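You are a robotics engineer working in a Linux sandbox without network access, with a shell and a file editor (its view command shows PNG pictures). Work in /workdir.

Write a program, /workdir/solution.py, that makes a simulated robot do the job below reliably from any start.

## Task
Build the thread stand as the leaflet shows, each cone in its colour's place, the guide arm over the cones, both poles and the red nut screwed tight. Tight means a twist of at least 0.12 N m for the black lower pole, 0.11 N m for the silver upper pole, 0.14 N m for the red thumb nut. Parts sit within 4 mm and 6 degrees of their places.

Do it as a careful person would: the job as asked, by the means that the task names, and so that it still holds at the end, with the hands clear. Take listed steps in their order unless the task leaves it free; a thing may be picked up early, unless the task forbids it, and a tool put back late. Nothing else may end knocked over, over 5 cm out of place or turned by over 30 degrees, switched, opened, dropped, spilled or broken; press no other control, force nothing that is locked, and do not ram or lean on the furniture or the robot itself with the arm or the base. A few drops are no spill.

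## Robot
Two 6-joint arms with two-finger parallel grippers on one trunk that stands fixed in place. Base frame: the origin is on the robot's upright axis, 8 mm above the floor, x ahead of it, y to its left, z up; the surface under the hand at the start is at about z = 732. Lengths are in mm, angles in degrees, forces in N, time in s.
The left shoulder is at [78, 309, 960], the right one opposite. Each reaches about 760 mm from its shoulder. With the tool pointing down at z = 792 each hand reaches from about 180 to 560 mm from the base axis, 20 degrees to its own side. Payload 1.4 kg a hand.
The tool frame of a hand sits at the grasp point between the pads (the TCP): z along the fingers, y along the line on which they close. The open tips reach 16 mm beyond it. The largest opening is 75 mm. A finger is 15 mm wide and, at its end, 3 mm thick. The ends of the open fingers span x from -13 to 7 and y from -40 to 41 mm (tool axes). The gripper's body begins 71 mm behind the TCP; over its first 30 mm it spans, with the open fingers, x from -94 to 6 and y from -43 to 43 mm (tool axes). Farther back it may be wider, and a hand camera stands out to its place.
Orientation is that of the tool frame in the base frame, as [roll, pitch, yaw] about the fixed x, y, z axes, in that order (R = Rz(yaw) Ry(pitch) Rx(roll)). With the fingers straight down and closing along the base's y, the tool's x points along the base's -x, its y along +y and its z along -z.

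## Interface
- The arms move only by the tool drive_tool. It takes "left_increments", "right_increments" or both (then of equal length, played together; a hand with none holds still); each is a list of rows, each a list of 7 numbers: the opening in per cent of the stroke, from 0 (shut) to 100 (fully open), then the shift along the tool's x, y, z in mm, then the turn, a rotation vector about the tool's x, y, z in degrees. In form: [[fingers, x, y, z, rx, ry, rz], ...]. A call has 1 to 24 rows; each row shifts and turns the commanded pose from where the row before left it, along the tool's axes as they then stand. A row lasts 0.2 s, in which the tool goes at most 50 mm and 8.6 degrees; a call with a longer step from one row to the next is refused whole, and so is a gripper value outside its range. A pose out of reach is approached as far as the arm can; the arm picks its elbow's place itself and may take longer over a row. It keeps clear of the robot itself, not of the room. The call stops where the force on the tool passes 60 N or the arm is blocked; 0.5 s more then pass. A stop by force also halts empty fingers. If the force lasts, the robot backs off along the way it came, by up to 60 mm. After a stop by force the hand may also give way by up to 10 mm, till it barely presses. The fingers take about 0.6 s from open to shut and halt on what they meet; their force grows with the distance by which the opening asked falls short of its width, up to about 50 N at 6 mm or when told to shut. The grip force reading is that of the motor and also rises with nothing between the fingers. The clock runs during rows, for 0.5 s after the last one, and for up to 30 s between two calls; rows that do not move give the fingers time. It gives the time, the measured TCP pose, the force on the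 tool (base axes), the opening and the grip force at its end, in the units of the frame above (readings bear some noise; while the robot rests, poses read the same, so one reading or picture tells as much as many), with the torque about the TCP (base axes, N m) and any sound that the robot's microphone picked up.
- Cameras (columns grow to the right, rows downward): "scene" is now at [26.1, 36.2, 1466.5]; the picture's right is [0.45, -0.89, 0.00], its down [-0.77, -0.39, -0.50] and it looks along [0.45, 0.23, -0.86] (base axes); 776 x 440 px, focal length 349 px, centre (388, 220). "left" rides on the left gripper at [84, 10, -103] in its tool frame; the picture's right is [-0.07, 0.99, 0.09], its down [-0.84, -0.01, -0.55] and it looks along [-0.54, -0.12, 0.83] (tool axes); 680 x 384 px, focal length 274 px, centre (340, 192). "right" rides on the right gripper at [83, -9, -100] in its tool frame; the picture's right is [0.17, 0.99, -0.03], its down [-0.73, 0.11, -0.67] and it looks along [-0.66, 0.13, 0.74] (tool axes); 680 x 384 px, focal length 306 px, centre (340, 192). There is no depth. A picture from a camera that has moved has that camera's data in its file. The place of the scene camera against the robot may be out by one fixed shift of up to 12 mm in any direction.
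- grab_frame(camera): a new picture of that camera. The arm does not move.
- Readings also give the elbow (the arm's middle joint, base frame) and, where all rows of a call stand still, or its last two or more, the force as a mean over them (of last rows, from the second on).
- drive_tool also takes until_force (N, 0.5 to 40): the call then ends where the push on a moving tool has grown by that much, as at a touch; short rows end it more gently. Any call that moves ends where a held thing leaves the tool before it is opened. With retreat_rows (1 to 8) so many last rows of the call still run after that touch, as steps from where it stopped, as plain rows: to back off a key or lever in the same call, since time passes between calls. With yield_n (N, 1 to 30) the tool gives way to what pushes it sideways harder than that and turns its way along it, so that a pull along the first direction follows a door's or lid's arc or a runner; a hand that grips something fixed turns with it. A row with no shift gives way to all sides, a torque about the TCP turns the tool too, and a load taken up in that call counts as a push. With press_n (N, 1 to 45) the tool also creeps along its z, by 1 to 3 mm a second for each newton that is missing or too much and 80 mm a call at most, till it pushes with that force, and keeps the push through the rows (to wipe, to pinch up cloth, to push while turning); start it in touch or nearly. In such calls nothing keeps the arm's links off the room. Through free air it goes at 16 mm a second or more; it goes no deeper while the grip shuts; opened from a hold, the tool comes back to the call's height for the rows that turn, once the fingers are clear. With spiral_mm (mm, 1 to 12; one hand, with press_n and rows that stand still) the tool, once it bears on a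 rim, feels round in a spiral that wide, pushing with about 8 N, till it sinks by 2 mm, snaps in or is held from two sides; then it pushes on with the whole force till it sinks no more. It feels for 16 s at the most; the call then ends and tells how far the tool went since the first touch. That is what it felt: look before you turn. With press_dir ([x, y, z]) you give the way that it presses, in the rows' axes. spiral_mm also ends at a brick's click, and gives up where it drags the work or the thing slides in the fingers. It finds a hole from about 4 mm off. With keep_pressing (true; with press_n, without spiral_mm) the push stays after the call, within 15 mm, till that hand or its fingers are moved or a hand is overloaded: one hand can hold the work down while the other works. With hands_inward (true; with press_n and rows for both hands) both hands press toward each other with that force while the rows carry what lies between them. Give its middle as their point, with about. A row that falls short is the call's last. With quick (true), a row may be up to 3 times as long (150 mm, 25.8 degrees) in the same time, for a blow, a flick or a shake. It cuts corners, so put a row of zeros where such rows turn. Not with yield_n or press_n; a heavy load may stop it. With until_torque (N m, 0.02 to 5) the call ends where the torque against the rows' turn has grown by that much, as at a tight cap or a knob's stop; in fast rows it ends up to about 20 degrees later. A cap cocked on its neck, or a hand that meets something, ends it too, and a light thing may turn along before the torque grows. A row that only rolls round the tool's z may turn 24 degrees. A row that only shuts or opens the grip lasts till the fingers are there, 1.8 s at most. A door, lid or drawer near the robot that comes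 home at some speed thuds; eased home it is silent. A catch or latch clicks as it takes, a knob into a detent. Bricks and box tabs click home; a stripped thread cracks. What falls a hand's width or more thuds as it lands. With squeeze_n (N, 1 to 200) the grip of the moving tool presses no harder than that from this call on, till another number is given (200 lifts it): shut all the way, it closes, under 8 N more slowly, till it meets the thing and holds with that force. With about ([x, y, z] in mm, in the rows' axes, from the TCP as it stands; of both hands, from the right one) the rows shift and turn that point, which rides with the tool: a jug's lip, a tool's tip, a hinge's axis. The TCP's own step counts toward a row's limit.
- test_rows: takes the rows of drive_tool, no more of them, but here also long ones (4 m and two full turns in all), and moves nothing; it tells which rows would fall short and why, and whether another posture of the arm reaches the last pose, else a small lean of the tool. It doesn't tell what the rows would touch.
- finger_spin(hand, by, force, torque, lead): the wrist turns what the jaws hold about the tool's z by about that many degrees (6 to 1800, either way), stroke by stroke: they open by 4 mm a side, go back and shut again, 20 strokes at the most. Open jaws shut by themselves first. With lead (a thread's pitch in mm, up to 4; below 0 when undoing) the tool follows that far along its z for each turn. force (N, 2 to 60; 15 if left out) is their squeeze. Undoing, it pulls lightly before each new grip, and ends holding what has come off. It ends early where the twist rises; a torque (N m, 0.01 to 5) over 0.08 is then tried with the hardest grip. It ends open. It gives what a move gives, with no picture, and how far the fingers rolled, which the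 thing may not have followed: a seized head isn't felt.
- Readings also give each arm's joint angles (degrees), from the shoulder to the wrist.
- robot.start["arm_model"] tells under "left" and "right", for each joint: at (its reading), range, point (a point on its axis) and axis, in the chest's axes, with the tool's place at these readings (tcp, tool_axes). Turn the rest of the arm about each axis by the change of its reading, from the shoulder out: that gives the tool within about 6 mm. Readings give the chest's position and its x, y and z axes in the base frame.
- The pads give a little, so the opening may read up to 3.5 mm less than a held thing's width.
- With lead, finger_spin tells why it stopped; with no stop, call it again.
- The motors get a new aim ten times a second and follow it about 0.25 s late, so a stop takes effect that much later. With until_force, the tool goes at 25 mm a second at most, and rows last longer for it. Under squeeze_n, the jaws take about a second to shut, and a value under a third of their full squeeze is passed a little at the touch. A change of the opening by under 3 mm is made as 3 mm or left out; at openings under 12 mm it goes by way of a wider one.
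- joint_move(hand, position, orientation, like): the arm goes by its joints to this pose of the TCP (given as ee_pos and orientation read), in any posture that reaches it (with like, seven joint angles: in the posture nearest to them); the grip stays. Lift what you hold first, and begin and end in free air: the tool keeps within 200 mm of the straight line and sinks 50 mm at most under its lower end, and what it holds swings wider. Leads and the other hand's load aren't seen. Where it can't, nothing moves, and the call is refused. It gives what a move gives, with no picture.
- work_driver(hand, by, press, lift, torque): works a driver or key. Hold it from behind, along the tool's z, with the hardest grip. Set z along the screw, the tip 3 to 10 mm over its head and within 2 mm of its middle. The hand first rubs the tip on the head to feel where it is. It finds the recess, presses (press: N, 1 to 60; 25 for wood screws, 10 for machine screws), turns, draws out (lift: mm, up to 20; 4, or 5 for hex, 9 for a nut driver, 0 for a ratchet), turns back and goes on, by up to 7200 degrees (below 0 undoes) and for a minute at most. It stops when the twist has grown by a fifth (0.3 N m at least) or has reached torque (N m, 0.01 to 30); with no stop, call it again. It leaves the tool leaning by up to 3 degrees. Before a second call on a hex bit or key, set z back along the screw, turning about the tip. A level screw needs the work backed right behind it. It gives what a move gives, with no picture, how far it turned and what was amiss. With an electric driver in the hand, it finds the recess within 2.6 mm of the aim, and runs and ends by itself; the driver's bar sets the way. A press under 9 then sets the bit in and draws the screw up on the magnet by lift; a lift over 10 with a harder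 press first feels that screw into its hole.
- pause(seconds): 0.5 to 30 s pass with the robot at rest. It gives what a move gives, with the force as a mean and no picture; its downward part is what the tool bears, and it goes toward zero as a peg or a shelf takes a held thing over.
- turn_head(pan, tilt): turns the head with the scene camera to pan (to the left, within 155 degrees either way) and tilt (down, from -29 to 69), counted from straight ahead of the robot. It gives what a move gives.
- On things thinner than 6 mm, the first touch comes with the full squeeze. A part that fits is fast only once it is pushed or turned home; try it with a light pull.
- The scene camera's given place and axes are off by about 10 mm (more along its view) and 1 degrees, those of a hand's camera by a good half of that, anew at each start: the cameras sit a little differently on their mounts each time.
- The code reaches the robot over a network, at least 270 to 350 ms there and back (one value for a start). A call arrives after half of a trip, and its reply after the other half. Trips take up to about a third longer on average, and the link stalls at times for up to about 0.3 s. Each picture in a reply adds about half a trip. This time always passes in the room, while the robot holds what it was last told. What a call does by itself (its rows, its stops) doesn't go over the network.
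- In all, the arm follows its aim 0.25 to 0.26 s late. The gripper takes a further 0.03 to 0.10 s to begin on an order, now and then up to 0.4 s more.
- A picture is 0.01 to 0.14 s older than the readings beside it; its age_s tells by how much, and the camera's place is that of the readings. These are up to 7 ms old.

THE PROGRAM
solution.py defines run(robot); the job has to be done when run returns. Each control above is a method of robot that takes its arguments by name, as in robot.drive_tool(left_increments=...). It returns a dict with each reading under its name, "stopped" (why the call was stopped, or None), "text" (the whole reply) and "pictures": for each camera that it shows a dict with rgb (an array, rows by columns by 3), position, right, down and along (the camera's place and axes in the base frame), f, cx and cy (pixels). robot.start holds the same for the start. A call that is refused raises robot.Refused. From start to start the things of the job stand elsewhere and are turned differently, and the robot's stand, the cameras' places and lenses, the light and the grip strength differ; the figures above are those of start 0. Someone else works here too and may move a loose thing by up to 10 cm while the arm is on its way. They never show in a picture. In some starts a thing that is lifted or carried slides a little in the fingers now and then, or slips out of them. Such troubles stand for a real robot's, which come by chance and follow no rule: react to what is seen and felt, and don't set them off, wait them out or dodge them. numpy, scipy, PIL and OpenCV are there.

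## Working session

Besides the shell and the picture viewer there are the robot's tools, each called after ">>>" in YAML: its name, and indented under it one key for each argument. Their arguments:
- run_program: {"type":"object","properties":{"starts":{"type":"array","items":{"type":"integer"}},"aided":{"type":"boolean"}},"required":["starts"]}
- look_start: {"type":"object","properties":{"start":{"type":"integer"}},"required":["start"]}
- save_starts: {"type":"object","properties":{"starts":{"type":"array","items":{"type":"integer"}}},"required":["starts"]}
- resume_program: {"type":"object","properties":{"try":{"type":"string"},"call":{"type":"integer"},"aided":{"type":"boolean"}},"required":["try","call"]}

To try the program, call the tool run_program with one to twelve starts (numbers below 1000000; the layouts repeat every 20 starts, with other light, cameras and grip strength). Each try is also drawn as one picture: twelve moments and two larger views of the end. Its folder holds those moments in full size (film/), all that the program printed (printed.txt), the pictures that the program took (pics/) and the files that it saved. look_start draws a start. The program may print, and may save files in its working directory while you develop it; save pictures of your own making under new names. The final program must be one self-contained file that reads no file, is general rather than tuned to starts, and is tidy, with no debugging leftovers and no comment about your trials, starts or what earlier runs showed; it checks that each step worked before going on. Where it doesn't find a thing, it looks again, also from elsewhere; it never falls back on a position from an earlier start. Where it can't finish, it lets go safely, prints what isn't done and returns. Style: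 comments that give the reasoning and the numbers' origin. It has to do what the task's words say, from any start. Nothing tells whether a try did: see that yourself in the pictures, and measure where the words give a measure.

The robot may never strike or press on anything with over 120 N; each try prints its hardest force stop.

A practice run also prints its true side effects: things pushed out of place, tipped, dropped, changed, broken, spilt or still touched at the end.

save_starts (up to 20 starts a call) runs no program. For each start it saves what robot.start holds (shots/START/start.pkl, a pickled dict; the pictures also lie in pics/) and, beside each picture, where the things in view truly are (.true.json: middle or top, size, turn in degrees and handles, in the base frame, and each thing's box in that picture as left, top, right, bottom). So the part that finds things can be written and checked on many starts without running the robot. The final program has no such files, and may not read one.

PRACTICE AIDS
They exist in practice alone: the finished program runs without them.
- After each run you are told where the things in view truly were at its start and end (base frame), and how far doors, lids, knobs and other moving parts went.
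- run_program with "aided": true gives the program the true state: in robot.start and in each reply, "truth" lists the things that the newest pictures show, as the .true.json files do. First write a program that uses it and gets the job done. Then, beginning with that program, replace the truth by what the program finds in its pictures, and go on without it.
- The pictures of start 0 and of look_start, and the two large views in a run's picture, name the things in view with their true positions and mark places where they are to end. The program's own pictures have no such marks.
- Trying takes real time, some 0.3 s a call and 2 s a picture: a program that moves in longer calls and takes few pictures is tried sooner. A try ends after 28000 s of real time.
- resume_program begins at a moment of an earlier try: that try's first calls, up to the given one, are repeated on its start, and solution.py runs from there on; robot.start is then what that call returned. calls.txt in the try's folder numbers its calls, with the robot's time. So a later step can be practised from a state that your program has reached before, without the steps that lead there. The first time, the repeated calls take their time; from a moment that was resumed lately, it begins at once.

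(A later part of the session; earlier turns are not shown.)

```bash
cd /workdir && cat src/c_kin.py
```

```text
# ----------------------------------------------------------------------------
# The arms. Link lengths and joint ranges are those of robot.start["arm_model"];
# the angles are base, shoulder, elbow, wrist pitch, wrist yaw and roll.
# ----------------------------------------------------------------------------
HANDS = ("left", "right")
ROOTS = {"left": np.array([60.0, 300.0, 960.0]), "right": np.array([60.0, -300.0, 960.0])}
LINKS = np.array([(0, 0, 0), (20, 0, 0), (0, 0, 264), (-60, 0, 245), (0, 0, 74), (0, 0, 0)], float)
AXES = np.array([Z, Y, Y, Y, -X, Z])
TO_TCP = np.array([44.0, 0.0, 166.3])
# Some degrees inside the stops; the elbow is straight at 14 degrees and must stay bent.
JOINT_LOW = np.array([-110, -60, 24, -85, -75, -114.0])
JOINT_HIGH = np.array([110, 114, 168, 85, 75, 114.0])
# Rough masses (kg) and their places in each link; how much they bend the joints is estimated.
MASSES = [(0, (0, 0, 0)), (1.0, (0, 0, 132)), (0.8, (-30, 0, 122)), (0.45, (0, 0, 37)), (0.4, (0, 0, 0)),
          (0.7, (4, 0, 81))]
POINTING_DOWN = np.diag([-1.0, 1.0, -1.0])


def link_frames(hand, q):
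    """The frames of the six links, then of the tool."""
    R, p, frames = np.eye(3), ROOTS[hand], np.tile(np.eye(4), (7, 1, 1))
    for i in range(6):
        p = p + R @ LINKS[i]
        R = R @ turn(AXES[i] * q[i])
        frames[i, :3, :3], frames[i, :3, 3] = R, p
    frames[6, :3, :3], frames[6, :3, 3] = R, p + R @ TO_TCP
    return frames


def joints_for(hand, T):
    """The joint angles for a tool pose, elbow up, or None beyond the arm's length."""
    wrist = T[:3, 3] - T[:3, :3] @ TO_TCP - ROOTS[hand]
    base = heading(wrist)
    R = turn(-Z * base) @ T[:3, :3]
    yaw, lean = np.arcsin(np.clip(R[1, 2], -1, 1)) / RAD, np.arctan2(R[0, 2], R[2, 2]) % (2 * np.pi)
    out = np.hypot(wrist[0], wrist[1]) - LINKS[1, 0] - LINKS[4, 2] * np.sin(lean)
    up = wrist[2] - LINKS[4, 2] * np.cos(lean)
    upper, fore = LINKS[2, 2], norm(LINKS[3])
    cosine = (out * out + up * up - upper * upper - fore * fore) / (2 * upper * fore)
    if abs(cosine) > 1:
        return None
    bend = np.arccos(cosine)
    shoulder = (np.arctan2(out, up) - np.arctan2(fore * np.sin(bend), upper + fore * cosine)) / RAD
    elbow = (bend + np.arctan2(-LINKS[3, 0], LINKS[3, 2])) / RAD
    roll = heading(turn(X * yaw) @ turn(-Y * lean / RAD) @ R[:, 0])
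    return np.array([base, shoulder, elbow, lean / RAD - shoulder - elbow, yaw, roll])


def joint_room(q):
    """Degrees left to the nearest joint limit."""
    return -99.0 if q is None else min((q - JOINT_LOW).min(), (JOINT_HIGH - q).min())


def joint_axes(frames):
    return np.einsum("ijk,ik->ij", frames[:6, :3, :3], AXES)


def gravity_torques(frames):
    """N m on each joint from the links beyond it."""
    weights = np.array([m * 9.81e-3 for m, _ in MASSES])
    places = np.array([apply(T, at) for T, (_, at) in zip(frames, MASSES)])
    beyond = np.triu(np.ones((6, 6))) * weights
    lever = beyond @ places - beyond.sum(1)[:, None] * frames[:6, :3, 3]
    axes = joint_axes(frames)
    return lever[:, 0] * axes[:, 1] - lever[:, 1] * axes[:, 0]


def tool_turn(yaw, pitch):
    """Fingers closing level and leaning by pitch from straight down, toward the heading yaw."""
    return turn(Z * yaw) @ turn(-Y * pitch) @ POINTING_DOWN


def turn_twists(axes, points):
    """Columns (v, w): a point p moves by v + w x p for a degree about each axis."""
    return np.hstack([np.cross(points, axes), axes]).T * RAD


def free_twists(R, point):
    """The same for a mm along and a degree about each of the axes R at a point."""
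    return np.hstack([np.vstack([R, np.zeros((3, 3))]), turn_twists(R.T, np.tile(point, (3, 1)))])


def nudged(T, step):
    return pose(turn(step[3:]) @ T[:3, :3], T[:3, 3] + step[:3])


def camera_pose(picture):
    u, _, v = np.linalg.svd(np.array([picture["right"], picture["down"], picture["along"]]).T)
    return pose(u @ v, picture["position"])


def read_pose(reply, hand):
    R = Rotation.from_euler("xyz", reply[hand + "_orientation"], degrees=True).as_matrix()
    return pose(R, reply[hand + "_ee_pos"])


# ----------------------------------------------------------------------------
# What is known. One Kalman filter holds the errors of both arms and of the three
# cameras, the table's height, the kit's size and the pose of every thing, so each
# picture improves all of them. Frames give their pose and how it moves with the state.
# ----------------------------------------------------------------------------
class Belief:
    SIZE = 270

    def __init__(self):
        self.x, self.P = np.zeros(self.SIZE), np.zeros((self.SIZE, self.SIZE))
        self.free = list(range(self.SIZE))

    def add(self, mean, spread):
        index = np.array([self.free.pop(0) for _ in spread])
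        self.reset(index, mean, spread)
        return index

    def reset(self, index, mean, spread):
        self.x[index], self.P[index, :], self.P[:, index] = mean, 0, 0
        self.loosen(index, spread)

    def loosen(self, index, spread):
        """Add doubt: standard deviations, or a matrix whose columns are independent errors."""
        spread = np.diag(spread) if np.ndim(spread) == 1 else np.asarray(spread)
        self.P[np.ix_(index, index)] += spread @ spread.T

    def twists(self, *blocks):
        V = np.zeros((6, self.SIZE))
        for index, columns in blocks:
            V[:, index] = columns
        return V


class Table:
    def __init__(self, belief):
        self.belief = belief
        self.index = belief.add([738.0], [8.0])     # "about 732", and the stand differs by a centimetre

    def pose(self):
        return pose(p=Z * self.belief.x[self.index])

    def twists(self):
        return self.belief.twists((self.index, np.eye(6)[:, 2:3]))


class Head:
    def __init__(self, belief):
        self.belief, self.read = belief, np.eye(4)
        self.index = belief.add(0, [5.0] * 3)       # the task's fixed shift of up to 12 mm

    def pose(self):
        return shifted(self.read, self.belief.x[self.index])

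    def twists(self):
        return self.belief.twists((self.index, np.eye(6)[:, :3]))


class Arm:
    """True tool pose = mounting error, then the joints as read + offsets + sag + play."""
    PLAY = np.array([0.09, 0.03, 0.04, 0.06, 0.09, 0.12])      # degrees that the model leaves unexplained

    def __init__(self, belief, hand, reply):
        self.belief, self.hand, self.root = belief, hand, ROOTS[hand]
        self.mounting = belief.add(0, [10, 10, 8, 0.7, 0.9, 0.7])
        self.offsets = belief.add(0, [0.5, 0.8, 1.0, 3.0, 3.0, 2.0])
        self.sag = belief.add([0, 0.045, 0.03, 0.4, 1.4, 0], [0, 0.03, 0.05, 0.25, 0.5, 0])      # degrees per N m
        self.play = belief.add(0, self.PLAY)
        self.q = joints_for(hand, read_pose(reply, hand))
        self.gap = reply[hand + "_finger_gap"]

    def moved_to(self, read):
        """Take a new reading. A joint that has turned may rest elsewhere in its play."""
        q = joints_for(self.hand, read)
        if q is not None:
            keep = np.exp(-np.maximum(np.abs(q - self.q) - 0.05, 0) / 4)
            b = self.belief
            b.x[self.play] *= keep
            b.P[self.play, :] *= keep[:, None]
            b.P[:, self.play] *= keep
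            b.loosen(self.play, self.PLAY * np.sqrt(1 - keep ** 2))
            self.q = q

    def base(self):
        step = self.belief.x[self.mounting]
        return shifted(turned(np.eye(4), step[3:], self.root), step[:3])

    def errors(self, q):
        x = self.belief.x
        return x[self.offsets] + x[self.play] + x[self.sag] * gravity_torques(link_frames(self.hand, q))

    def frames(self, q=None):
        q = self.q if q is None else q
        return self.base() @ link_frames(self.hand, q + self.errors(q))

    def pose(self, q=None):
        return self.frames(q)[6]

    def solve(self, T):
        """The readings at which the tool is truly at T, or None."""
        q = joints_for(self.hand, inv(self.base()) @ T)
        return None if q is None else q - self.errors(q - self.belief.x[self.offsets])

    def twists(self):
        frames = self.frames()
        joints = turn_twists(joint_axes(frames), frames[:6, :3, 3])
        return self.belief.twists((self.mounting, free_twists(np.eye(3), frames[0, :3, 3])), (self.offsets, joints),
                                  (self.play, joints), (self.sag, joints * gravity_torques(frames)))


class Frame:
    """A frame that rides on another at an uncertain place."""

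    def __init__(self, parent, local, spread):
        self.belief, self.parent, self.local = parent.belief, parent, local
        self.index = self.belief.add(0, spread)

    def relative(self):
        return nudged(self.local, self.belief.x[self.index])

    def pose(self):
        return self.parent.pose() @ self.relative()

    def twists(self):
        V, T = self.parent.twists(), self.parent.pose()
        V[:, self.index] = free_twists(T[:3, :3], (T @ self.relative())[:3, 3])
        return V


class Thing(Frame):
    """A part of the kit: on the table, on another part or in a hand."""

    def __init__(self, kind, size, parent, local, spread):
        super().__init__(parent, local, spread)
        self.kind, self.shape, self.size = kind, SHAPES[kind], size
        self.match = None       # share of its edges found in the last picture; None if out of sight
        self.built = False

    def scale(self):
        return self.belief.x[self.size][0]

    def relative(self):
        T = super().relative()
        if isinstance(self.parent, Thing):
            T[:3, 3] *= self.scale()
        return T

    def root(self):
        return self.parent.root() if isinstance(self.parent, Thing) else self

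    def point(self, local):
        return apply(self.pose(), np.multiply(local, self.scale()))

    def put(self, parent, local, spread):
        self.parent, self.local = parent, local
        self.belief.reset(self.index, 0, spread)

    def loosen(self, spread):
        self.belief.loosen(self.index, spread)

    def spread(self):
        return np.sqrt(np.maximum(self.belief.P[self.index, self.index], 0))


class Finger:
    """Rides on the tool; its outline in a picture shows where the camera sits on the hand."""
    size, kind = None, "finger"

    def __init__(self, arm, side):
        self.arm, self.side, self.shape, self.twists = arm, side, FINGERS[side], arm.twists

    def pose(self):
        return self.arm.pose() @ pose(p=Y * self.side * self.arm.gap / 2)

    def scale(self):
        return 1.0


def lying(shift, spin=0.0, height=0.1, tilt=0.0):
    """Standard deviations for a thing that rests on a level face."""
    return [shift, shift, height, tilt, tilt, spin]
```

```bash
cd /workdir && cat src/d_world.py
```

```text
# ----------------------------------------------------------------------------
# Pictures.
# ----------------------------------------------------------------------------
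class View:
    """One picture, with the camera frame that took it."""

    def __init__(self, picture, camera):
        self.camera, self.f = camera, float(picture["f"])
        self.centre = np.array([picture["cx"], picture["cy"]]) - 0.5       # pixel centres lie on whole numbers
        self.rgb = np.asarray(picture["rgb"], np.float32)
        self.smooth = cv2.GaussianBlur(self.rgb, (0, 0), 0.6)
        self.size = np.array(self.rgb.shape[1::-1])
        # An edge must stand out from the camera's grain, which most neighbours differ by.
        self.grain = max(1.0, float(np.median(norm(self.smooth[::3, 2::3] - self.smooth[::3, :-2:3], axis=2))))
        self.maps = self.tones = None

    def project(self, P, C=None):
        C = self.camera.pose() if C is None else C
        local = (P - C[:3, 3]) @ C[:3, :3]
        return local[..., :2] / np.maximum(local[..., 2:], 1.0) * self.f + self.centre

    def inside(self, uv, border=4):
        return ((uv > border) & (uv < self.size - 1 - border)).all(-1)

    def on_plane(self, uv, z):
        """Where the rays through these pixels meet a level plane."""
        C = self.camera.pose()
        flat = (np.asarray(uv, float) - self.centre) / self.f
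        ray = np.concatenate([flat, np.ones_like(flat[..., :1])], -1) @ C[:3, :3].T
        return C[:3, 3] + ray * (z - C[2, 3]) / np.minimum(ray[..., 2:], -1e-3)

    def edge_maps(self):
        """For eight directions, how clearly an edge crosses each pixel that way (0 to 1)."""
        if self.maps is None:
            soft = cv2.GaussianBlur(self.rgb, (0, 0), 1.0)
            gx, gy = cv2.Sobel(soft, -1, 1, 0, scale=1 / 8), cv2.Sobel(soft, -1, 0, 1, scale=1 / 8)
            xx, xy, yy = (np.einsum("ijk,ijk->ij", a, b) for a, b in ((gx, gx), (gx, gy), (gy, gy)))
            power = xx + yy + 1e-6
            strength = np.sqrt(power) / (np.sqrt(power) + 2 * self.grain) * power / (power + 0.3 * self.grain ** 2)
            c, s = (xx - yy) / power, 2 * xy / power
            self.maps = np.array([cv2.GaussianBlur(strength * np.maximum(c * np.cos(a) + s * np.sin(a), 0) ** 2,
                                                   (0, 0), 0.8) for a in np.arange(8, dtype=np.float32) * np.pi / 4])
        return self.maps

    def nearest_edges(self, uv, normals, reach):
        """For each point, how far along its normal the likeliest edge is, and a weight for it."""
        along = np.arange(-2.5 * reach - 2, 2.5 * reach + 2.01, 0.5)
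        line = uv[:, None] + along[:, None] * normals[:, None]
        beside = normals[:, None, ::-1] * [1, -1]
        profile = np.mean([cv2.remap(self.smooth, (line + k * beside).astype(np.float32), None, cv2.INTER_LINEAR,
                                     borderMode=cv2.BORDER_REPLICATE) for k in (-1, 0, 1)], axis=0)
        slope = norm(profile[:, 4:] - profile[:, :-4], axis=2) / self.grain
        left, mid, right, along = slope[:, :-2], slope[:, 1:-1], slope[:, 2:], along[3:-3]
        merit = (mid > left) * (mid >= right) * (mid > 1.8) * np.minimum(mid, 12) * np.exp(-0.5 * (along / reach) ** 2)
        best = np.arange(len(uv)), merit.argmax(1)
        left, mid, right, found = left[best], mid[best], right[best], merit[best] > 0
        offset = along[best[1]] + 0.25 * (left - right) / np.minimum(left - 2 * mid + right, -1e-6)
        return np.where(found, offset, 0), np.where(found, np.minimum(mid / 7, 1), 0)


class Outline:
    """The visible edge points of a body in one picture, in the body's frame."""

    def __init__(self, body, view, points, tangents, sure):
        self.body, self.view, self.points, self.tangents, self.sure = body, view, points, tangents, sure

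    def predict(self, C, camera_twists):
        """Pixels, normals, and how the pixels move with the state (n x 2 x state)."""
        body, view = self.body, self.view
        T = body.pose()
        P = apply(T, self.points * body.scale())
        uv = view.project(P, C)
        normals = unit(view.project(P + 0.1 * self.tangents @ T[:3, :3].T, C) - uv)[:, ::-1] * [1, -1]
        depth = np.maximum((P - C[:3, 3]) @ C[:3, 2], 1.0)
        per_mm = (view.f * C[:3, :2].T - (uv - view.centre)[:, :, None] * C[:3, 2]) / depth[:, None, None]
        J = np.concatenate([per_mm, np.cross(P[:, None], per_mm)], 2).reshape(-1, 6) @ (body.twists() - camera_twists)
        J = J.reshape(len(P), 2, -1)
        if body.size is not None:
            J[:, :, body.size[0]] = np.einsum("nij,nj->ni", per_mm, P - body.root().pose()[:3, 3])
        return uv, normals, J


class World:
    """The belief, the bodies that it is about, and the fitting of pictures to them."""
    FOUND = 0.55        # a fit in the right place finds 0.7 to 1 of its edges, one in clutter about 0.3

    def __init__(self, start):
        self.belief = belief = Belief()
        self.table, self.head = Table(belief), Head(belief)
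        self.size = belief.add([1.0], [0.025])
        self.leaflet_size = belief.add([1.0], [0.02])
        self.arms = {hand: Arm(belief, hand, start) for hand in HANDS}
        # The spreads of the cameras' places are the task's figures.
        self.cameras = {"scene": Frame(self.head, np.eye(4), [7, 7, 11, 0.8, 0.8, 0.8])}
        for hand, arm in self.arms.items():
            mount = inv(read_pose(start, hand)) @ camera_pose(start["pictures"][hand])
            self.cameras[hand] = Frame(arm, mount, [4, 4, 4, 0.4, 0.4, 0.4])
        self.things = []

    def table_z(self):
        return self.table.pose()[2, 3]

    def add(self, kind, parent, local, spread):
        self.things.append(Thing(kind, self.leaflet_size if kind == "leaflet" else self.size, parent, local, spread))
        return self.things[-1]

    def forget(self, thing):
        for rider in [t for t in self.things if t.parent is thing]:
            self.forget(rider)
        self.things.remove(thing)
        self.belief.reset(thing.index, 0, np.zeros(6))
        self.belief.free += list(thing.index)

    def all(self, kind):
        return [t for t in self.things if t.kind == kind]

    def one(self, kind):
        return next(iter(self.all(kind)), None)

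    def held(self, hand):
        return next((t for t in self.things if t.parent is self.arms[hand]), None)

    def hand_bodies(self, hand, T, gap):
        """(shape, pose, scale) of the fingers, the palm and the camera with the tool at T."""
        bodies = [(shape, T @ pose(p=Y * side * gap / 2), 1.0) for side, shape in FINGERS.items()]
        return bodies + [(PALM, T, 1.0), (CAMERA_BOX, T @ self.cameras[hand].relative(), 1.0)]

    def arm_bodies(self, hand, q=None, gap=None):
        arm = self.arms[hand]
        frames = arm.frames(q)
        return (self.hand_bodies(hand, frames[6], arm.gap if gap is None else gap)
                + [(WRIST, frames[3], 1.0), (FOREARM, frames[2], 1.0), (UPPER_ARM, frames[1], 1.0)])

    def robot_bodies(self):
        return self.arm_bodies("left") + self.arm_bodies("right") + [(TRUNK, np.eye(4), 1.0)]

    def view(self, name, picture):
        read = camera_pose(picture)
        if name == "scene":
            self.head.read = read
        else:
            self.arms[name].moved_to(read @ inv(self.cameras[name].local))
        return View(picture, self.cameras[name])

    def blockers(self):
        """All that can hide an edge: (shape, inverse pose, scale, thing or None)."""
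        return ([(t.shape, inv(t.pose()), t.scale(), t) for t in self.things]
                + [(shape, inv(T), 1.0, None) for shape, T, _ in self.robot_bodies()])

    def visible(self, P, eye, blockers, owner=None):
        """Which points the eye sees. Other bodies are grown, since their edges confuse too."""
        seen = np.ones(len(P), bool)
        middle = P.mean(0)
        width, way = norm(P - middle, axis=1).max(), unit(middle - eye)
        for shape, into, scale, thing in blockers:
            local_eye = apply(into, eye) / scale
            to_middle = shape.middle - local_eye
            if norm(to_middle) ** 2 - (to_middle @ into[:3, :3] @ way) ** 2 < (shape.radius + 2 * width + 5) ** 2:
                grow = -0.15 if thing is not None and (thing is owner or thing.kind in CARRIERS) else 1.0
                seen &= ~shape.hides(apply(into, P) / scale, local_eye, grow)
        return seen

    def outline(self, view, body, blockers):
        """The body's visible edges, or None if too little of it shows."""
        C, T, scale = view.camera.pose(), body.pose(), body.scale()
        eye = apply(inv(T), C[:3, 3]) / scale
        step = max(3.5 * norm(eye - body.shape.middle) / view.f, body.shape.radius / 22)
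        points, tangents, sure = body.shape.edges(eye, step)
        P = apply(T, points * scale)
        seen = view.inside(view.project(P, C)) & ((P - C[:3, 3]) @ C[:3, 2] > 30)
        if seen.any():
            seen[seen] = self.visible(P[seen], C[:3, 3], blockers, body)
        return Outline(body, view, points[seen], tangents[seen], sure[seen]) if (seen & sure).sum() >= 8 else None

    def predict(self, view, outlines):
        C, V = view.camera.pose(), view.camera.twists()
        return [outline.predict(C, V) for outline in outlines]

    def search(self, view, outlines, ignore=None):
        """Move the state to where the outlines lie best on edges, within its doubt."""
        belief = self.belief
        uv, normals, J = (np.concatenate(column) for column in zip(*self.predict(view, outlines)))
        sure = np.flatnonzero(np.concatenate([outline.sure for outline in outlines]))
        some = sure[np.linspace(0, len(sure) - 1, min(len(sure), 160)).astype(int)]
        uv, normals, J = uv[some], normals[some], J[some].reshape(2 * len(some), -1)
        # The few ways in which the doubt can shift the picture, and by how many pixels each.
        JP = J @ belief.P
        power, modes = np.linalg.eigh(JP @ J.T)
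        keep = np.flatnonzero(power > 0.6 ** 2 * len(uv))[::-1][:6]
        if not len(keep):
            return
        power, modes = power[keep], modes[:, keep]
        pixels = np.sqrt(power / len(uv))
        maps = view.edge_maps() if ignore is None else view.edge_maps() * ~ignore
        way = np.round(np.arctan2(normals[:, 1], normals[:, 0]) / np.pi * 8).astype(int) % 8

        def merit(tries):
            at = np.clip(np.round(uv + ((tries * np.sqrt(power)) @ modes.T).reshape(len(tries), -1, 2)),
                         0, view.size - 1).astype(int)
            return maps[way, at[..., 1], at[..., 0]].mean(1) - 0.004 * (tries ** 2).sum(1)

        step = 1.5
        while np.prod(2 * np.floor(3.2 * pixels / step) + 1) > 12000:
            step *= 1.1
        tries = np.array(list(itertools.product(*[np.arange(-n, n + 1) * step / p
                                                  for p, n in zip(pixels, np.floor(3.2 * pixels / step))])))
        best = tries[np.argsort(-merit(tries))[:12]]
        random = np.random.default_rng(0)
        for width in step * 0.6 ** np.arange(1, 6):
            near = best[:, None] + random.normal(size=(len(best), 50, len(keep))) * np.minimum(width / pixels, 1)
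            near[:, 0] = best
            merits = merit(near.reshape(-1, len(keep))).reshape(len(best), -1)
            best = near[np.arange(len(best)), merits.argmax(1)]
        belief.x += JP.T @ modes @ (best[merits.max(1).argmax()] / np.sqrt(power))

    def refine(self, view, outlines, prior):
        """Iterated Kalman update from the state prior. Returns the covariance that goes with
        the new state and the share of each outline that lies on edges."""
        belief = self.belief
        for reach in (2.5, 1.8, 1.3, 1.0, 0.8):
            rows, misfits, shares = [], [], []
            for outline, (uv, normals, J) in zip(outlines, self.predict(view, outlines)):
                offset, weight = view.nearest_edges(uv, normals, reach)
                shares.append(np.mean(((np.abs(offset) < 1.1) & (weight > 0))[outline.sure]))
                weight = np.sqrt(weight * min(1, 80 / len(uv))) / (1 + (1.5 * offset / reach) ** 2) / (0.5 * reach)
                # Edge errors aren't independent: the model is good to 0.2 mm, so a whole
                # outline may be shifted or swollen by that much. Take that part out.
                distance = norm(apply(outline.body.pose(), outline.points.mean(0)) - view.camera.pose()[:3, 3])
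                common = np.c_[normals, np.sign(((uv - uv.mean(0)) * normals).sum(1))]
                u, s, _ = np.linalg.svd(common * weight[:, None] * np.hypot(0.15, 0.15 * view.f / distance), False)
                block = np.c_[np.einsum("ni,nij->nj", normals, J), offset] * weight[:, None]
                block -= u @ ((1 - 1 / np.sqrt(1 + s * s))[:, None] * (u.T @ block))
                rows.append(block[:, :-1])
                misfits.append(block[:, -1])
            H, misfit = np.vstack(rows), np.concatenate(misfits)
            used = np.flatnonzero(H.any(0) & (belief.P.diagonal() > 0))
            H, P = H[:, used], belief.P[used]
            information = H.T @ H
            gain = np.linalg.solve(np.eye(len(used)) + P[:, used] @ information, P).T
            belief.x = prior + gain @ H.T @ (misfit + H @ (belief.x - prior)[used])
        P = belief.P - gain @ information @ P
        return (P + P.T) / 2, shares

    def fit(self, view, bodies, blockers, accept=None, ignore=None):
        """Fit bodies to a picture together, and keep what is learnt from those that match."""
        belief, prior = self.belief, self.belief.x.copy()
        outlines = [o for o in (self.outline(view, body, blockers) for body in bodies) if o]
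        if not outlines:
            return []
        self.search(view, outlines, ignore)
        while outlines:
            P, shares = self.refine(view, outlines, prior)
            for outline, share in zip(outlines, shares):
                outline.body.match = share
            good = [o for o in outlines if o.body.match >= self.FOUND and (accept is None or accept(o.body))]
            if len(good) == len(outlines):
                belief.P = P
                return [o.body for o in good]
            if sum(len(o.points) for o in good) < 0.4 * sum(len(o.points) for o in outlines):
                break
            outlines = good
        belief.x = prior
        return []

    def fit_fingers(self, view, hand):
        return len(self.fit(view, [Finger(self.arms[hand], side) for side in FINGERS], [])) == 2

    def track(self, view):
        """Fit a picture to the known things: the well known ones together, which fixes the
        camera, then each doubtful one by itself. Returns those that were found."""
        belief, eye = self.belief, view.camera.pose()[:3, 3]

        def doubt(thing):
            spread = thing.spread()
            own = norm(spread[:3]) + norm(spread[3:]) * RAD * thing.shape.radius
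            return own + (doubt(thing.parent) if isinstance(thing.parent, Thing) else 0)

        for thing in self.things:
            thing.match = None
            if thing.parent is self.table:
                thing.loosen(lying(0.04, 0.01 * (thing.kind in CARRIERS), 0))
        steady = [t for t in self.things if doubt(t) * view.f < 2.0 * norm(t.pose()[:3, 3] - eye)
                  and t.kind != "leaflet"]
        found = self.fit(view, steady, self.blockers())
        for thing in sorted(self.things, key=lambda t: -t.shape.radius):
            if thing not in steady and thing.kind != "leaflet":
                found += self.fit(view, [thing], self.blockers(), lambda t: has_colour(self, view, t))
        for thing in self.things:
            thing.local = nudged(thing.local, belief.x[thing.index])
            belief.x[thing.index] = 0
        return found
```

```bash
cd /workdir && cat src/e_find.py; cat dv.py t1.py tr.py
```

```text
# ----------------------------------------------------------------------------
# Finding things by colour. Colours are taken against the grey table in the same
# picture, as logarithms, which cancels the light and the camera's colour cast:
# (lightness, red against green, blue against green), lowest and highest.
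# ----------------------------------------------------------------------------
BLACK = ((-9, -0.12, -0.2), (-0.8, 0.25, 0.09))
COLOURS = {
    "foot": ((-1.5, -0.3, 0.035), (-0.25, -0.02, 0.35)),
    "rack": ((-1.4, 0.13, -0.9), (0.1, 0.55, -0.2)),
    "guide arm": ((-9, -9, -0.9), (0.1, -0.22, -0.16)),
    "teal cone": ((-9, -9, -0.16), (0, -0.35, 0.4)),
    "orange cone": ((-9, 0.4, -9), (0.1, 1.1, -0.33)),
    "cream cone": ((-1.0, -0.05, -0.4), (0.4, 0.16, -0.07)),
    "dish": BLACK, "lower pole": BLACK,
    "nut": ((-9, 0.65, -0.4), (0, 9, 0.4)),
    "eyelet": ((-1.5, 0.17, 0.02), (0.4, 0.8, 0.45)),
}
CARRIERS = {"rack": RACK_TOP, "foot": FOOT_TOP, "guide arm": GUIDE_TOP}      # flat things that others may lie on
KIT = {"foot": 1, "rack": 1, "guide arm": 1, "teal cone": 1, "orange cone": 1, "cream cone": 1, "lower pole": 1,
       "dish": 3, "centre": 3, "nut": 1, "eyelet": 3, "upper pole": 1, "spindle": 3}


def paint(view, bodies, grow=0):
    """The pixels that these (shape, pose, scale) cover."""
    mask, C = np.zeros(view.rgb.shape[:2], np.uint8), view.camera.pose()
    for shape, T, scale in bodies:
        for cloud in shape.clouds:
            P = apply(T, cloud * scale)
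            P = P[(P - C[:3, 3]) @ C[:3, 2] > 15]
            if len(P) > 2:
                corners = cv2.convexHull(np.round(view.project(P, C) * 8).astype(np.int32))
                cv2.fillConvexPoly(mask, corners, 1, shift=3)
    return cv2.dilate(mask, np.ones((2 * grow + 1,) * 2, np.uint8)) > 0


def bodies_of(things):
    return [(t.shape, t.pose(), t.scale()) for t in things]


def within_reach(P):
    """Whether table points lie before the trunk and within an arm's length (760) of a shoulder."""
    return (P[..., 0] > 140) & (np.hypot(P[..., 0] - 60, np.abs(P[..., 1]) - 300) < 780)


def tones(world, view):
    """The picture as (lightness, red, blue) against the bare table."""
    if view.tones is None:
        logs = np.log(view.smooth + 4)
        raw = np.dstack([logs.mean(2), logs[..., 0] - logs[..., 1], logs[..., 2] - logs[..., 1]])
        grid = np.dstack(np.meshgrid(np.arange(0, view.size[0], 4), np.arange(0, view.size[1], 4)))
        P, some = view.on_plane(grid, world.table_z()), raw[::4, ::4]
        grey = (np.abs(some[..., 1:]).max(2) < 0.25) & (some[..., 0] > np.percentile(some[..., 0], 95) - 0.6)
        bare = grey & (np.abs(P[..., 0] - 480) < 220) & (np.abs(P[..., 1] - 150) < 480)
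        bare &= ~paint(view, bodies_of(world.things))[::4, ::4]
        view.tones = raw - np.median(some[bare if bare.sum() > 100 else grey if grey.any() else ...], axis=0)
    return view.tones


def colour_mask(world, view, kind):
    tone = tones(world, view)
    if kind in COLOURS:
        return cv2.inRange(tone, *COLOURS[kind]) > 0
    # White and steel have the table's hue, so they are told by their lightness against what is around.
    light = np.clip(tone[..., 0] * 100 + 180, 0, 255).astype(np.uint8)
    around = cv2.medianBlur(np.maximum(light, 150)[::3, ::3], 31)
    against = light - cv2.resize(around, tuple(view.size.tolist())).astype(float)
    if kind == "centre":
        return (against > 9) & (np.abs(tone[..., 1:]).max(2) < 0.09)
    return (np.abs(against) > 12) & (np.abs(tone[..., 1:]).max(2) < 0.4)


def has_colour(world, view, thing):
    """Whether the picture has the thing's colour where the thing is believed to show."""
    if thing.kind not in COLOURS:
        return True
    P = thing.point(thing.shape.cloud[::len(thing.shape.cloud) // 300 + 1])
    uv = view.project(P)
    seen = view.inside(uv) & world.visible(P, view.camera.pose()[:3, 3], world.blockers(), thing)
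    uv = np.round(uv[seen]).astype(int)
    return not len(uv) or colour_mask(world, view, thing.kind)[uv[:, 1], uv[:, 0]].mean() > 0.3


def resting_poses(kind, fallen):
    """The ways a part can rest on a level face, each as a pose over the origin."""
    shape = SHAPES[kind]
    if kind in CARRIERS:
        turns = [turn(Z * yaw) for yaw in range(0, 360, 6)]
    else:
        turns = [np.eye(3)]
        if fallen:
            turns += [turn(X * 180)] * (kind in ("eyelet", "nut", "centre"))
            turns += [turn(Z * yaw) @ turn(X * tilt) for tilt in FALLEN_TILTS.get(kind, ()) for yaw in range(0, 360, 15)]
    return [pose(R, -(R @ shape.middle) * [1, 1, 0] - Z * (shape.cloud @ R[2]).min()) for R in turns]


# How far a fallen part's axis is from upright, by its profile; an eyelet also rests on stem and rim.
FALLEN_TILTS = {"eyelet": (54, 90), "spindle": (90,), "lower pole": (90,), "upper pole": (90,), "centre": (100,),
                "nut": (90,), **{cone: (94,) for cone in CONES}}


def resting_place(world, view, kind, uv, height):
    """The point under a thing whose middle, height above its support, shows at uv."""
    for carrier in world.things if kind not in CARRIERS else ():
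        if carrier.kind in CARRIERS and carrier.parent is world.table:
            top = CARRIERS[carrier.kind] * carrier.scale()
            P = view.on_plane(uv, world.table_z() + top + height) - Z * height
            if carrier.shape.distance(apply(inv(carrier.pose()), [P - Z]) / carrier.scale())[0] < 1:
                return P
    return view.on_plane(uv, world.table_z() + height) - Z * height


def best_overlap(world, view, kind, mask, unknown, blob, rests):
    """The resting poses, moved to where their silhouettes cover a blob best: (overlap, pose)."""
    shape, scale, results = SHAPES[kind], world.belief.x[world.size][0], []
    left, top, width, height = blob
    middle = np.array([left + (width - 1) / 2, top + (height - 1) / 2])
    for rest in rests:
        rest = pose(rest[:3, :3], rest[:3, 3] * scale)
        lift = apply(rest, shape.middle * scale)[2]
        drawn = paint(view, [(shape, shifted(rest, resting_place(world, view, kind, middle, lift)), scale)])
        x, y, w, h = cv2.boundingRect(drawn.astype(np.uint8))
        if not w:
            continue
        # The silhouette with a border of three pixels, slid over the blob.
        inner = np.pad(drawn[y:y + h, x:x + w], 3).astype(np.float32)
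        border = cv2.dilate(inner, np.ones((7, 7), np.uint8)) - inner
        slide = np.abs([width - w, height - h]) // 2 + np.array([w, h]) // 4 + 2
        size, at = tuple((2 * slide + [w + 6, h + 6]).tolist()), (x + (w - 1) / 2, y + (h - 1) / 2)
        coloured, hidden = cv2.getRectSubPix(mask, size, at), cv2.getRectSubPix(unknown, size, at)
        covered, spilt, covered_up = (cv2.matchTemplate(a, b, cv2.TM_CCORR)
                                      for a, b in ((coloured, inner), (coloured, border), (hidden, inner)))
        overlap = covered / (inner.sum() - 0.8 * covered_up + spilt)
        _, best, _, where = cv2.minMaxLoc(overlap)
        results.append((best, shifted(rest, resting_place(world, view, kind, middle + where - slide, lift))))
    return sorted(results, key=lambda result: -result[0])


def overlaps_others(world, thing):
    P = thing.point(thing.shape.cloud[::3])
    return any(t is not thing and t.kind not in CARRIERS
               and t.shape.distance(apply(inv(t.pose()), P) / t.scale()).min() < -5 for t in world.things)


def find_one(world, view, kind, fallen=False):
    """Look in a picture for one more thing of a kind; add it to the world if it is there."""
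    shape, eye = SHAPES[kind], view.camera.pose()[:3, 3]
    others = [t for t in world.things if t.kind not in CARRIERS or kind in CARRIERS or kind not in COLOURS
              or t.kind == "rack" and kind in CONES]
    unknown = paint(view, bodies_of(others) + world.robot_bodies(), 1)
    mask = colour_mask(world, view, kind) & ~unknown
    joined = cv2.morphologyEx(mask.astype(np.uint8), cv2.MORPH_CLOSE, np.ones((3, 3), np.uint8))
    _, _, stats, middles = cv2.connectedComponentsWithStats(joined)
    mask, unknown, guesses = mask.astype(np.float32), unknown.astype(np.float32), []
    for (*blob, area), middle in zip(stats[1:], middles[1:]):
        if area < 4:
            continue
        P = view.on_plane(middle, world.table_z() + shape.middle[2])
        across = 2 * shape.radius * view.f / norm(P - eye)
        if within_reach(P) and area > 0.02 * across ** 2 and 0.25 * across < max(blob[2:]) < 4 * across:
            guesses += best_overlap(world, view, kind, mask, unknown, blob, resting_poses(kind, fallen))[:1]
    for overlap, T in sorted(guesses, key=lambda guess: -guess[0])[:5]:
        if overlap < (0.4 if kind in COLOURS else 0.2):
            break
        # The rack's board is square, so its holes and block have to tell its front.
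        spins = (0, 90, 180, 270) if kind == "rack" else (0,)
        spin = min(spins, key=lambda spin: abs(wrap(heading(T[:3, 1]) + spin)))
        free_spin = 4.0 * (kind in CARRIERS) + 12.0 * (5 < tilt_of(T) < 175)
        thing = world.add(kind, world.table, inv(world.table.pose()) @ T @ pose(turn(Z * spin)),
                          lying(2 + 0.004 * norm(T[:3, 3] - eye), free_spin))
        if world.fit(view, [thing], world.blockers(), lambda t: not overlaps_others(world, t)):
            return thing
        world.forget(thing)
    return None


def find_leaflet(world, view):
    """Slide the leaflet's pattern of ink and paper over the table behind the foot."""
    ink = on_leaflet([(-130, 232), (-150, 238), (-170, 240), (-185, 240), (135, 60), (150, 65), (172, 65), (185, 60),
                      (145, 35), (175, 35), (-55, 218), (40, 222), (70, 217), (150, 224), (180, 217), (-165, 128),
                      (-140, 122), (-70, 126), (-40, 120)])
    paper = on_leaflet([(u, v) for u in (-195, -95, 10, 95, 205) for v in (272, 95)]
                       + [(60, 308), (120, 308), (190, 308), (-160, 205), (160, 18), (100, 45), (-110, 45),
                          (10, 45), (105, 150), (205, 150), (10, 150)])
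    light = cv2.GaussianBlur(tones(world, view)[..., 0], (0, 0), 1.2)
    foot, C, best = world.one("foot").pose()[:3, 3], view.camera.pose(), (-np.inf, None)
    places = foot + np.array(list(itertools.product(range(40, 400, 7), range(-350, 550, 7), [0])))
    for yaw in range(-130, -49, 4):
        R = turn(Z * yaw)
        dark, bright = (cv2.remap(light, view.project(places[:, None] + P @ R.T, C).astype(np.float32), None,
                                  cv2.INTER_LINEAR) for P in (ink, paper))
        contrast = bright.mean(1) - 2 * bright.std(1) - np.maximum(dark, -0.9).mean(1)
        if contrast.max() > best[0]:
            best = contrast.max(), pose(R, places[contrast.argmax()] * [1, 1, 0])
    leaflet = world.add("leaflet", world.table, best[1], lying(10, 4, 2, 1))
    if not world.fit(view, [leaflet], world.blockers()):
        world.forget(leaflet)


def read_colour_order(world, view):
    """The cones from left to right, from step 6 and from the picture of the finished stand.
    None unless one order fits clearly best."""
    leaflet, tone = world.one("leaflet"), tones(world, view)
    printed = {"teal cone": (-0.7, 0.0), "orange cone": (0.6, -0.5), "cream cone": (0.05, -0.2)}
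    misfits = dict.fromkeys(itertools.permutations(CONES), 0.0)
    for spots in ([(-77.5, 164), (-53.5, 160), (-30.5, 156)], [(34.5, 46), (54.5, 42.5), (72, 39)]):
        P = leaflet.point(on_leaflet(spots))
        uv = np.round(view.project(P)).astype(int)
        if (view.inside(uv) & world.visible(P, view.camera.pose()[:3, 3], world.blockers(), leaflet)).all():
            for order in misfits:
                misfits[order] += np.sum((tone[uv[:, 1], uv[:, 0], 1:] - [printed[cone] for cone in order]) ** 2)
    first, second = sorted(misfits, key=misfits.get)[:2]
    return first if misfits[second] - misfits[first] > 0.2 else None


def find_upper_pole(world, view):
    """Steel mirrors the rack, so there the pole shows by its edges only. It stands in the
    rack's back row, on the other side than the black one."""
    rack, lower = world.one("rack"), world.one("lower pole")
    if rack is None or lower is None:
        return None
    side = -np.sign(apply(inv(rack.pose()), lower.pose()[:3, 3])[0])
    ignore = paint(view, bodies_of(t for t in world.things if t is not rack), 1)
    pole = world.add("upper pole", world.table, inv(world.table.pose()) @ pose(p=rack.point([43 * side, 58, RACK_TOP])),
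                     lying(12))
    if world.fit(view, [pole], world.blockers(), ignore=ignore):
        return pole
    world.forget(pole)
    return None


def find_missing(world, view):
    """Add whatever of the kit isn't known yet and shows in this picture."""
    for kind, count in KIT.items():
        if kind == "upper pole" and not world.all(kind):
            find_upper_pole(world, view)
        while kind not in ("upper pole", "spindle") and len(world.all(kind)) < count:
            thing = find_one(world, view, kind)
            if thing is None:
                break
            if kind == "rack":
                for place in RACK_SPINDLES:
                    world.add("spindle", thing, pose(p=place), lying(0.2, tilt=0.4))
        if world.one("foot") and not world.one("leaflet") and kind == "foot":
            find_leaflet(world, view)
import os; os.environ['OMP_NUM_THREADS']='1'; os.environ['OPENBLAS_NUM_THREADS']='1'
from core import *
import pickle,glob,time
np.set_printoptions(precision=2,suppress=True,linewidth=170)
NAME={'steel spindle':'spindle','black cone dish':'dish','white cone centre':'centre','teal thread cone':'teal cone','orange thread cone':'orange cone','cream thread cone':'cream cone','green guide arm':'guide arm','pink thread eyelet':'eyelet','black lower pole':'lower pole','silver upper pole':'upper pole','parts rack':'rack','thread stand foot':'foot','red thumb nut':'nut'}
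def overlay(w,v,sc=2):
    im=cv2.resize(v.rgb[...,::-1].astype(np.uint8),None,fx=sc,fy=sc,interpolation=cv2.INTER_CUBIC);B=w.blockers()
    for t in w.things:
        o=w.outline(v,t,B)
        if o:
            for u in v.project(t.point(o.points)): cv2.circle(im,tuple(np.round(((u+.5)*sc-.5)*8).astype(int).tolist()),6,(0,255,255) if (t.match or 0)>=.55 else (0,0,255),-1,cv2.LINE_AA,3)
    return im
def compare(w,T):
    E=[];miss=[]
    for t in T:
        c=[x.point(x.shape.middle)-t['centre'] for x in w.all(NAME[t['name']])]
        e=min(c,key=norm) if c else None
        if e is None or norm(e)>45: miss.append(NAME[t['name']])
        else: E.append(e)
    return np.array(E),miss
from dv import *
import tr,sys
for i in map(int,sys.argv[1:]):
    s=pickle.load(open(f'shots/{i}/start.pkl','rb'));t0=time.time();w=World(s);v=w.view('scene',s['pictures']['scene']);find_missing(w,v)
    E,miss=compare(w,tr.truth(i));o=read_colour_order(w,v) if w.one('leaflet') else 'noleaf'
    print(i,round(time.time()-t0,1),E.mean(0),abs(E-np.median(E,0)).max(0),'miss',miss,'lack',[k for k,n in KIT.items() if len(w.all(k))<n],o and ''.join(x[0] for x in o),w.one('foot').pose()[:2,3],round(heading(w.one('foot').pose()[:3,1])))
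    cv2.imwrite(f'v/s{i}.png',overlay(w,v))
import json,pickle,collections
import numpy as np
def truth(i):
    out=[]
    for c in ['scene','left','right']:
        for t in json.load(open(f'shots/{i}/pics/000_{c}.true.json'))['things']:
            if not any(o['name']==t['name'] and o.get('centre')==t.get('centre') for o in out): out.append(t)
    return out
if __name__=='__main__':
    D=collections.defaultdict(list)
    for i in range(20):
        for t in truth(i): D[t['name']].append((i,t))
    for n,l in D.items():
        c=np.array([t['centre'] for i,t in l]); s=np.array([t['size'] for i,t in l])
        print(n,len(l),'c',c.min(0),c.max(0),'size',s.min(0),s.max(0),'tilt',set(t['tilt'] for i,t in l), set(k for i,t in l for k in t)-{'name','centre','size','yaw','tilt','foot_top_z','box'})
    for i in range(20):
        s=pickle.load(open(f'shots/{i}/start.pkl','rb'))
        T=truth(i)
        g=[t for t in T if 'guide' in t['name']][0]
        print(i,s['left_ee_pos'],s['right_ee_pos'],s['head pan, tilt'],g['centre'],g['yaw'],g['foot_top_z'],[s['pictures'][c]['f'] for c in ['scene','left','right']])
```

View /workdir/start0/pics/000_scene.png

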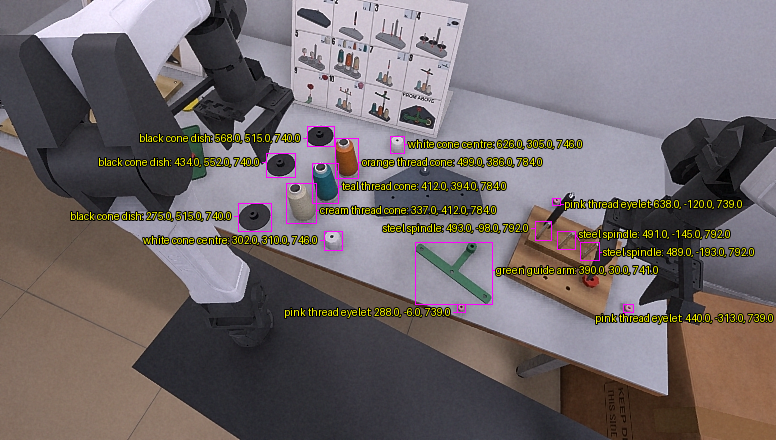

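```bash
cd /workdir && ls; ls runs; ls runs/005_start0; ls runs/005_start0/d | head -50; cat lib0.py; cat ld.py; cat mont.py
```

```text
__pycache__
ba.pkl
ba.py
ba2.py
build.sh
core.py
dv.py
eng.py
err.py
err2.py
ff.py
kfit.py
ld.py
lf.py
lib0.py
mont.py
pics
poses.pkl
runs
shots
solution.py
src
start0
t1.py
tr.py
v
002_start0
003_start0
005_start0
005_start20
005_start40
006_start0
calls.txt
d
film
film.png
pics
printed.txt
solution.py
000_left_fing.pkl
000_left_fing.png
001_left_fing.pkl
001_left_fing.png
002_left_fing.pkl
002_left_fing.png
003_left_fing.pkl
003_left_fing.png
004_left_fing.pkl
004_left_fing.png
005_left_fing.pkl
005_left_fing.png
006_right_fing.pkl
006_right_fing.png
007_right_fing.pkl
007_right_fing.png
008_right_fing.pkl
008_right_fing.png
009_right_fing.pkl
009_right_fing.png
010_right_fing.pkl
010_right_fing.png
011_right_fing.pkl
011_right_fing.png
012_scene_s.pkl
012_scene_s.png
013_scene_s.pkl
013_scene_s.png
014_scene_s.pkl
014_scene_s.png
015_scene_s.pkl
015_scene_s.png
016_left_rnd.pkl
016_left_rnd.png
017_left_rnd.pkl
017_left_rnd.png
018_left_rnd.pkl
018_left_rnd.png
019_left_rnd.pkl
019_left_rnd.png
020_left_rnd.pkl
020_left_rnd.png
021_left_rnd.pkl
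021_left_rnd.png
022_left_rnd.pkl
022_left_rnd.png
023_left_rnd.pkl
023_left_rnd.png
024_left_rnd.pkl
024_left_rnd.png
import numpy as np, time, os, pickle, cv2
from scipy.spatial.transform import Rotation as Rot
np.set_printoptions(precision=2,suppress=True,linewidth=160)
SIGN={'left':-1.0,'right':1.0}
ROOT={'left':np.array([60.,300.,960.]),'right':np.array([60.,-300.,960.])}
LO=np.array([-148,-88,2,-88,-88,-118.]); HI=np.array([148,118,175,88,88,118.])
def rot(axis,deg): return Rot.from_rotvec(np.radians(deg)*np.asarray(axis,float)/np.linalg.norm(axis)).as_matrix()
def rv(v): return Rot.from_rotvec(np.radians(v)).as_matrix()
def rvec(R): return np.degrees(Rot.from_matrix(R).as_rotvec())
X,Y,Z=np.eye(3)
def pose(R,p):
    T=np.eye(4);T[:3,:3]=R;T[:3,3]=p;return T
def inv(T): return pose(T[:3,:3].T,-T[:3,:3].T@T[:3,3])
def fk(h,q):
    Rz=rot(Z,q[0]); p=ROOT[h]+Rz@[20,0,0]
    R=Rz@rot(Y,q[1]); p=p+R@[0,0,264]
    R=R@rot(Y,q[2]); p=p+R@[-60,0,245]
    R=R@rot(Y,q[3]); p=p+R@[0,0,74]
    R=R@rot(X,-q[4])@rot(Z,q[5]); p=p+R@[44,0,166.3]
    return pose(R,p)
def ik(h,T):
    R=T[:3,:3]; w=T[:3,3]-R@[44,0,166.3]-ROOT[h]
    phi=np.degrees(np.arctan2(w[1],w[0])); Rz=rot(Z,phi)
    z=Rz.T@R[:,2]; e=np.degrees(np.arcsin(np.clip(z[1],-1,1))); b=np.degrees(np.arctan2(z[0],z[2]))%360
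    r=np.hypot(w[0],w[1])-20-74*np.sin(np.radians(b)); u=w[2]-74*np.cos(np.radians(b))
    L=np.hypot(245,60); c=(r*r+u*u-264**2-L*L)/(2*264*L)
    if abs(c)>1: return None
    el=np.arccos(c); q2=np.degrees(np.arctan2(r,u)-np.arctan2(L*np.sin(el),264+L*np.cos(el)))
    q3=np.degrees(el+np.arctan2(60,245))
    M=(Rz@rot(Y,b)@rot(X,-e)).T@R
    return np.array([phi,q2,q3,b-q2-q3,e,np.degrees(np.arctan2(M[1,0],M[0,0]))])
def margin(h,T):
    q=ik(h,T)
    if q is None: return -99
    return min((q-LO).min(),(HI-q).min(),q[2]-13.8)
def joints(h,r):
    a=r[h+'_joint angles'];s=SIGN[h]
    return np.array([s*a[0],a[1],a[3],a[4],-s*(a[5]-90),s*a[6]])
def readpose(h,r): return pose(Rot.from_euler('xyz',r[h+'_orientation'],degrees=True).as_matrix(),r[h+'_ee_pos'])
DOWN=np.diag([-1.,1,-1])
def tool(yaw,pitch=0,p=(0,0,0)):
    "pitch>0: fingers point forward"
    return pose(rot(Z,yaw)@rot(Y,-pitch)@DOWN,p)
class Rig:
    def __init__(s,robot):
        s.robot=robot; s.r=robot.start; s.open={h:100 if s.r[h+'_finger_gap']>70 else 0 for h in SIGN}; s.n=0
    def T(s,h): return readpose(h,s.r)
    def drive(s,h,rows,**k):
        s.r=s.robot.drive_tool(**{h+'_increments':[[float(v) for v in r] for r in rows]},**k)
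        if s.r['stopped']: print('stopped:',s.r['stopped'])
        return s.r
    def move(s,h,G,step=30,dstep=7,**k):
        T=s.T(h); d=G[:3,3]-T[:3,3]; w=rvec(T[:3,:3].T@G[:3,:3])
        n=int(max(1,np.ceil(np.linalg.norm(d)/step),np.ceil(np.linalg.norm(w)/dstep)))
        rows=[[s.open[h],*((T[:3,:3]@rv(w*i/n)).T@d/n),*(w/n)] for i in range(n)]
        for i in range(0,n,24):
            if s.drive(h,rows[i:i+24],**k)['stopped']: break
        return s.r
    def shift(s,h,d,**k):
        G=s.T(h); G[:3,3]+=d; return s.move(h,G,**k)
    def grip(s,h,pc,**k):
        s.open[h]=pc; return s.drive(h,[[pc,0,0,0,0,0,0]],**k)
    def snap(s,c,tag=''):
        g=s.robot.grab_frame(camera=c); p=g['pictures'][c]
        name=f'{s.n:03d}_{c}_{tag}'; s.n+=1
        os.makedirs('d',exist_ok=True)
        cv2.imwrite(f'd/{name}.png',p['rgb'][...,::-1])
        pickle.dump(dict(cam={k:v for k,v in p.items() if k!='rgb'},r={k:v for k,v in s.r.items() if k not in('pictures','text')},truth=g.get('truth')),open(f'd/{name}.pkl','wb'))
        return g
    def say(s,h,tag=''):
        r=s.r; print(tag,r['t'],r[h+'_ee_pos'],r[h+'_orientation'],'F',r[h+'_force'],r[h+'_ft_torque'],'gap',r[h+'_finger_gap'],r[h+'_finger_force'],r['stopped'],{k:v for k,v in r.items() if not (k.startswith(('left_','right_','chest','head')) or k in('t','text','stopped','pictures','truth','arm_model') or 'joints allow' in k)})
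from lib0 import *
import glob
def load(f):
    f=sorted(glob.glob(f))[0][:-4]; d=pickle.load(open(f+'.pkl','rb')); c=d['cam']; c['rgb']=cv2.imread(f+'.png')[...,::-1].copy()
    R=np.array([c['right'],c['down'],c['along']]).T; u,_,v=np.linalg.svd(R); d['C']=pose(u@v,c['position']); d['name']=f.split('/')[-1]; d['h']=d['name'].split('_')[1]
    return d
def proj(c,C,P):
    q=(np.asarray(P,float)-C[:3,3])@C[:3,:3]; return q[...,:2]/q[...,2:]*c['f']+[c['cx']-.5,c['cy']-.5]
import sys,cv2,numpy as np
# mont.py out cols scale files...
out,cols,sc=sys.argv[1],int(sys.argv[2]),float(sys.argv[3]); ims=[]
for f in sys.argv[4:]:
    crop=None
    if '@' in f: f,c=f.split('@'); crop=[int(v) for v in c.split(',')]
    import glob; f=sorted(glob.glob(f))[0]; im=cv2.imread(f)
    if crop: im=im[crop[1]:crop[3],crop[0]:crop[2]]
    im=cv2.resize(im,None,fx=sc,fy=sc,interpolation=cv2.INTER_CUBIC if sc>1 else cv2.INTER_AREA)
    cv2.putText(im,f.split('/')[-1][:-4],(4,14),0,0.45,(0,255,255),1); ims.append(im)
H=max(i.shape[0] for i in ims);W=max(i.shape[1] for i in ims)
M=np.zeros((H*-(-len(ims)//cols),W*cols,3),np.uint8)
for k,im in enumerate(ims): M[k//cols*H:k//cols*H+im.shape[0],k%cols*W:k%cols*W+im.shape[1]]=im
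cv2.imwrite(out,M)
```

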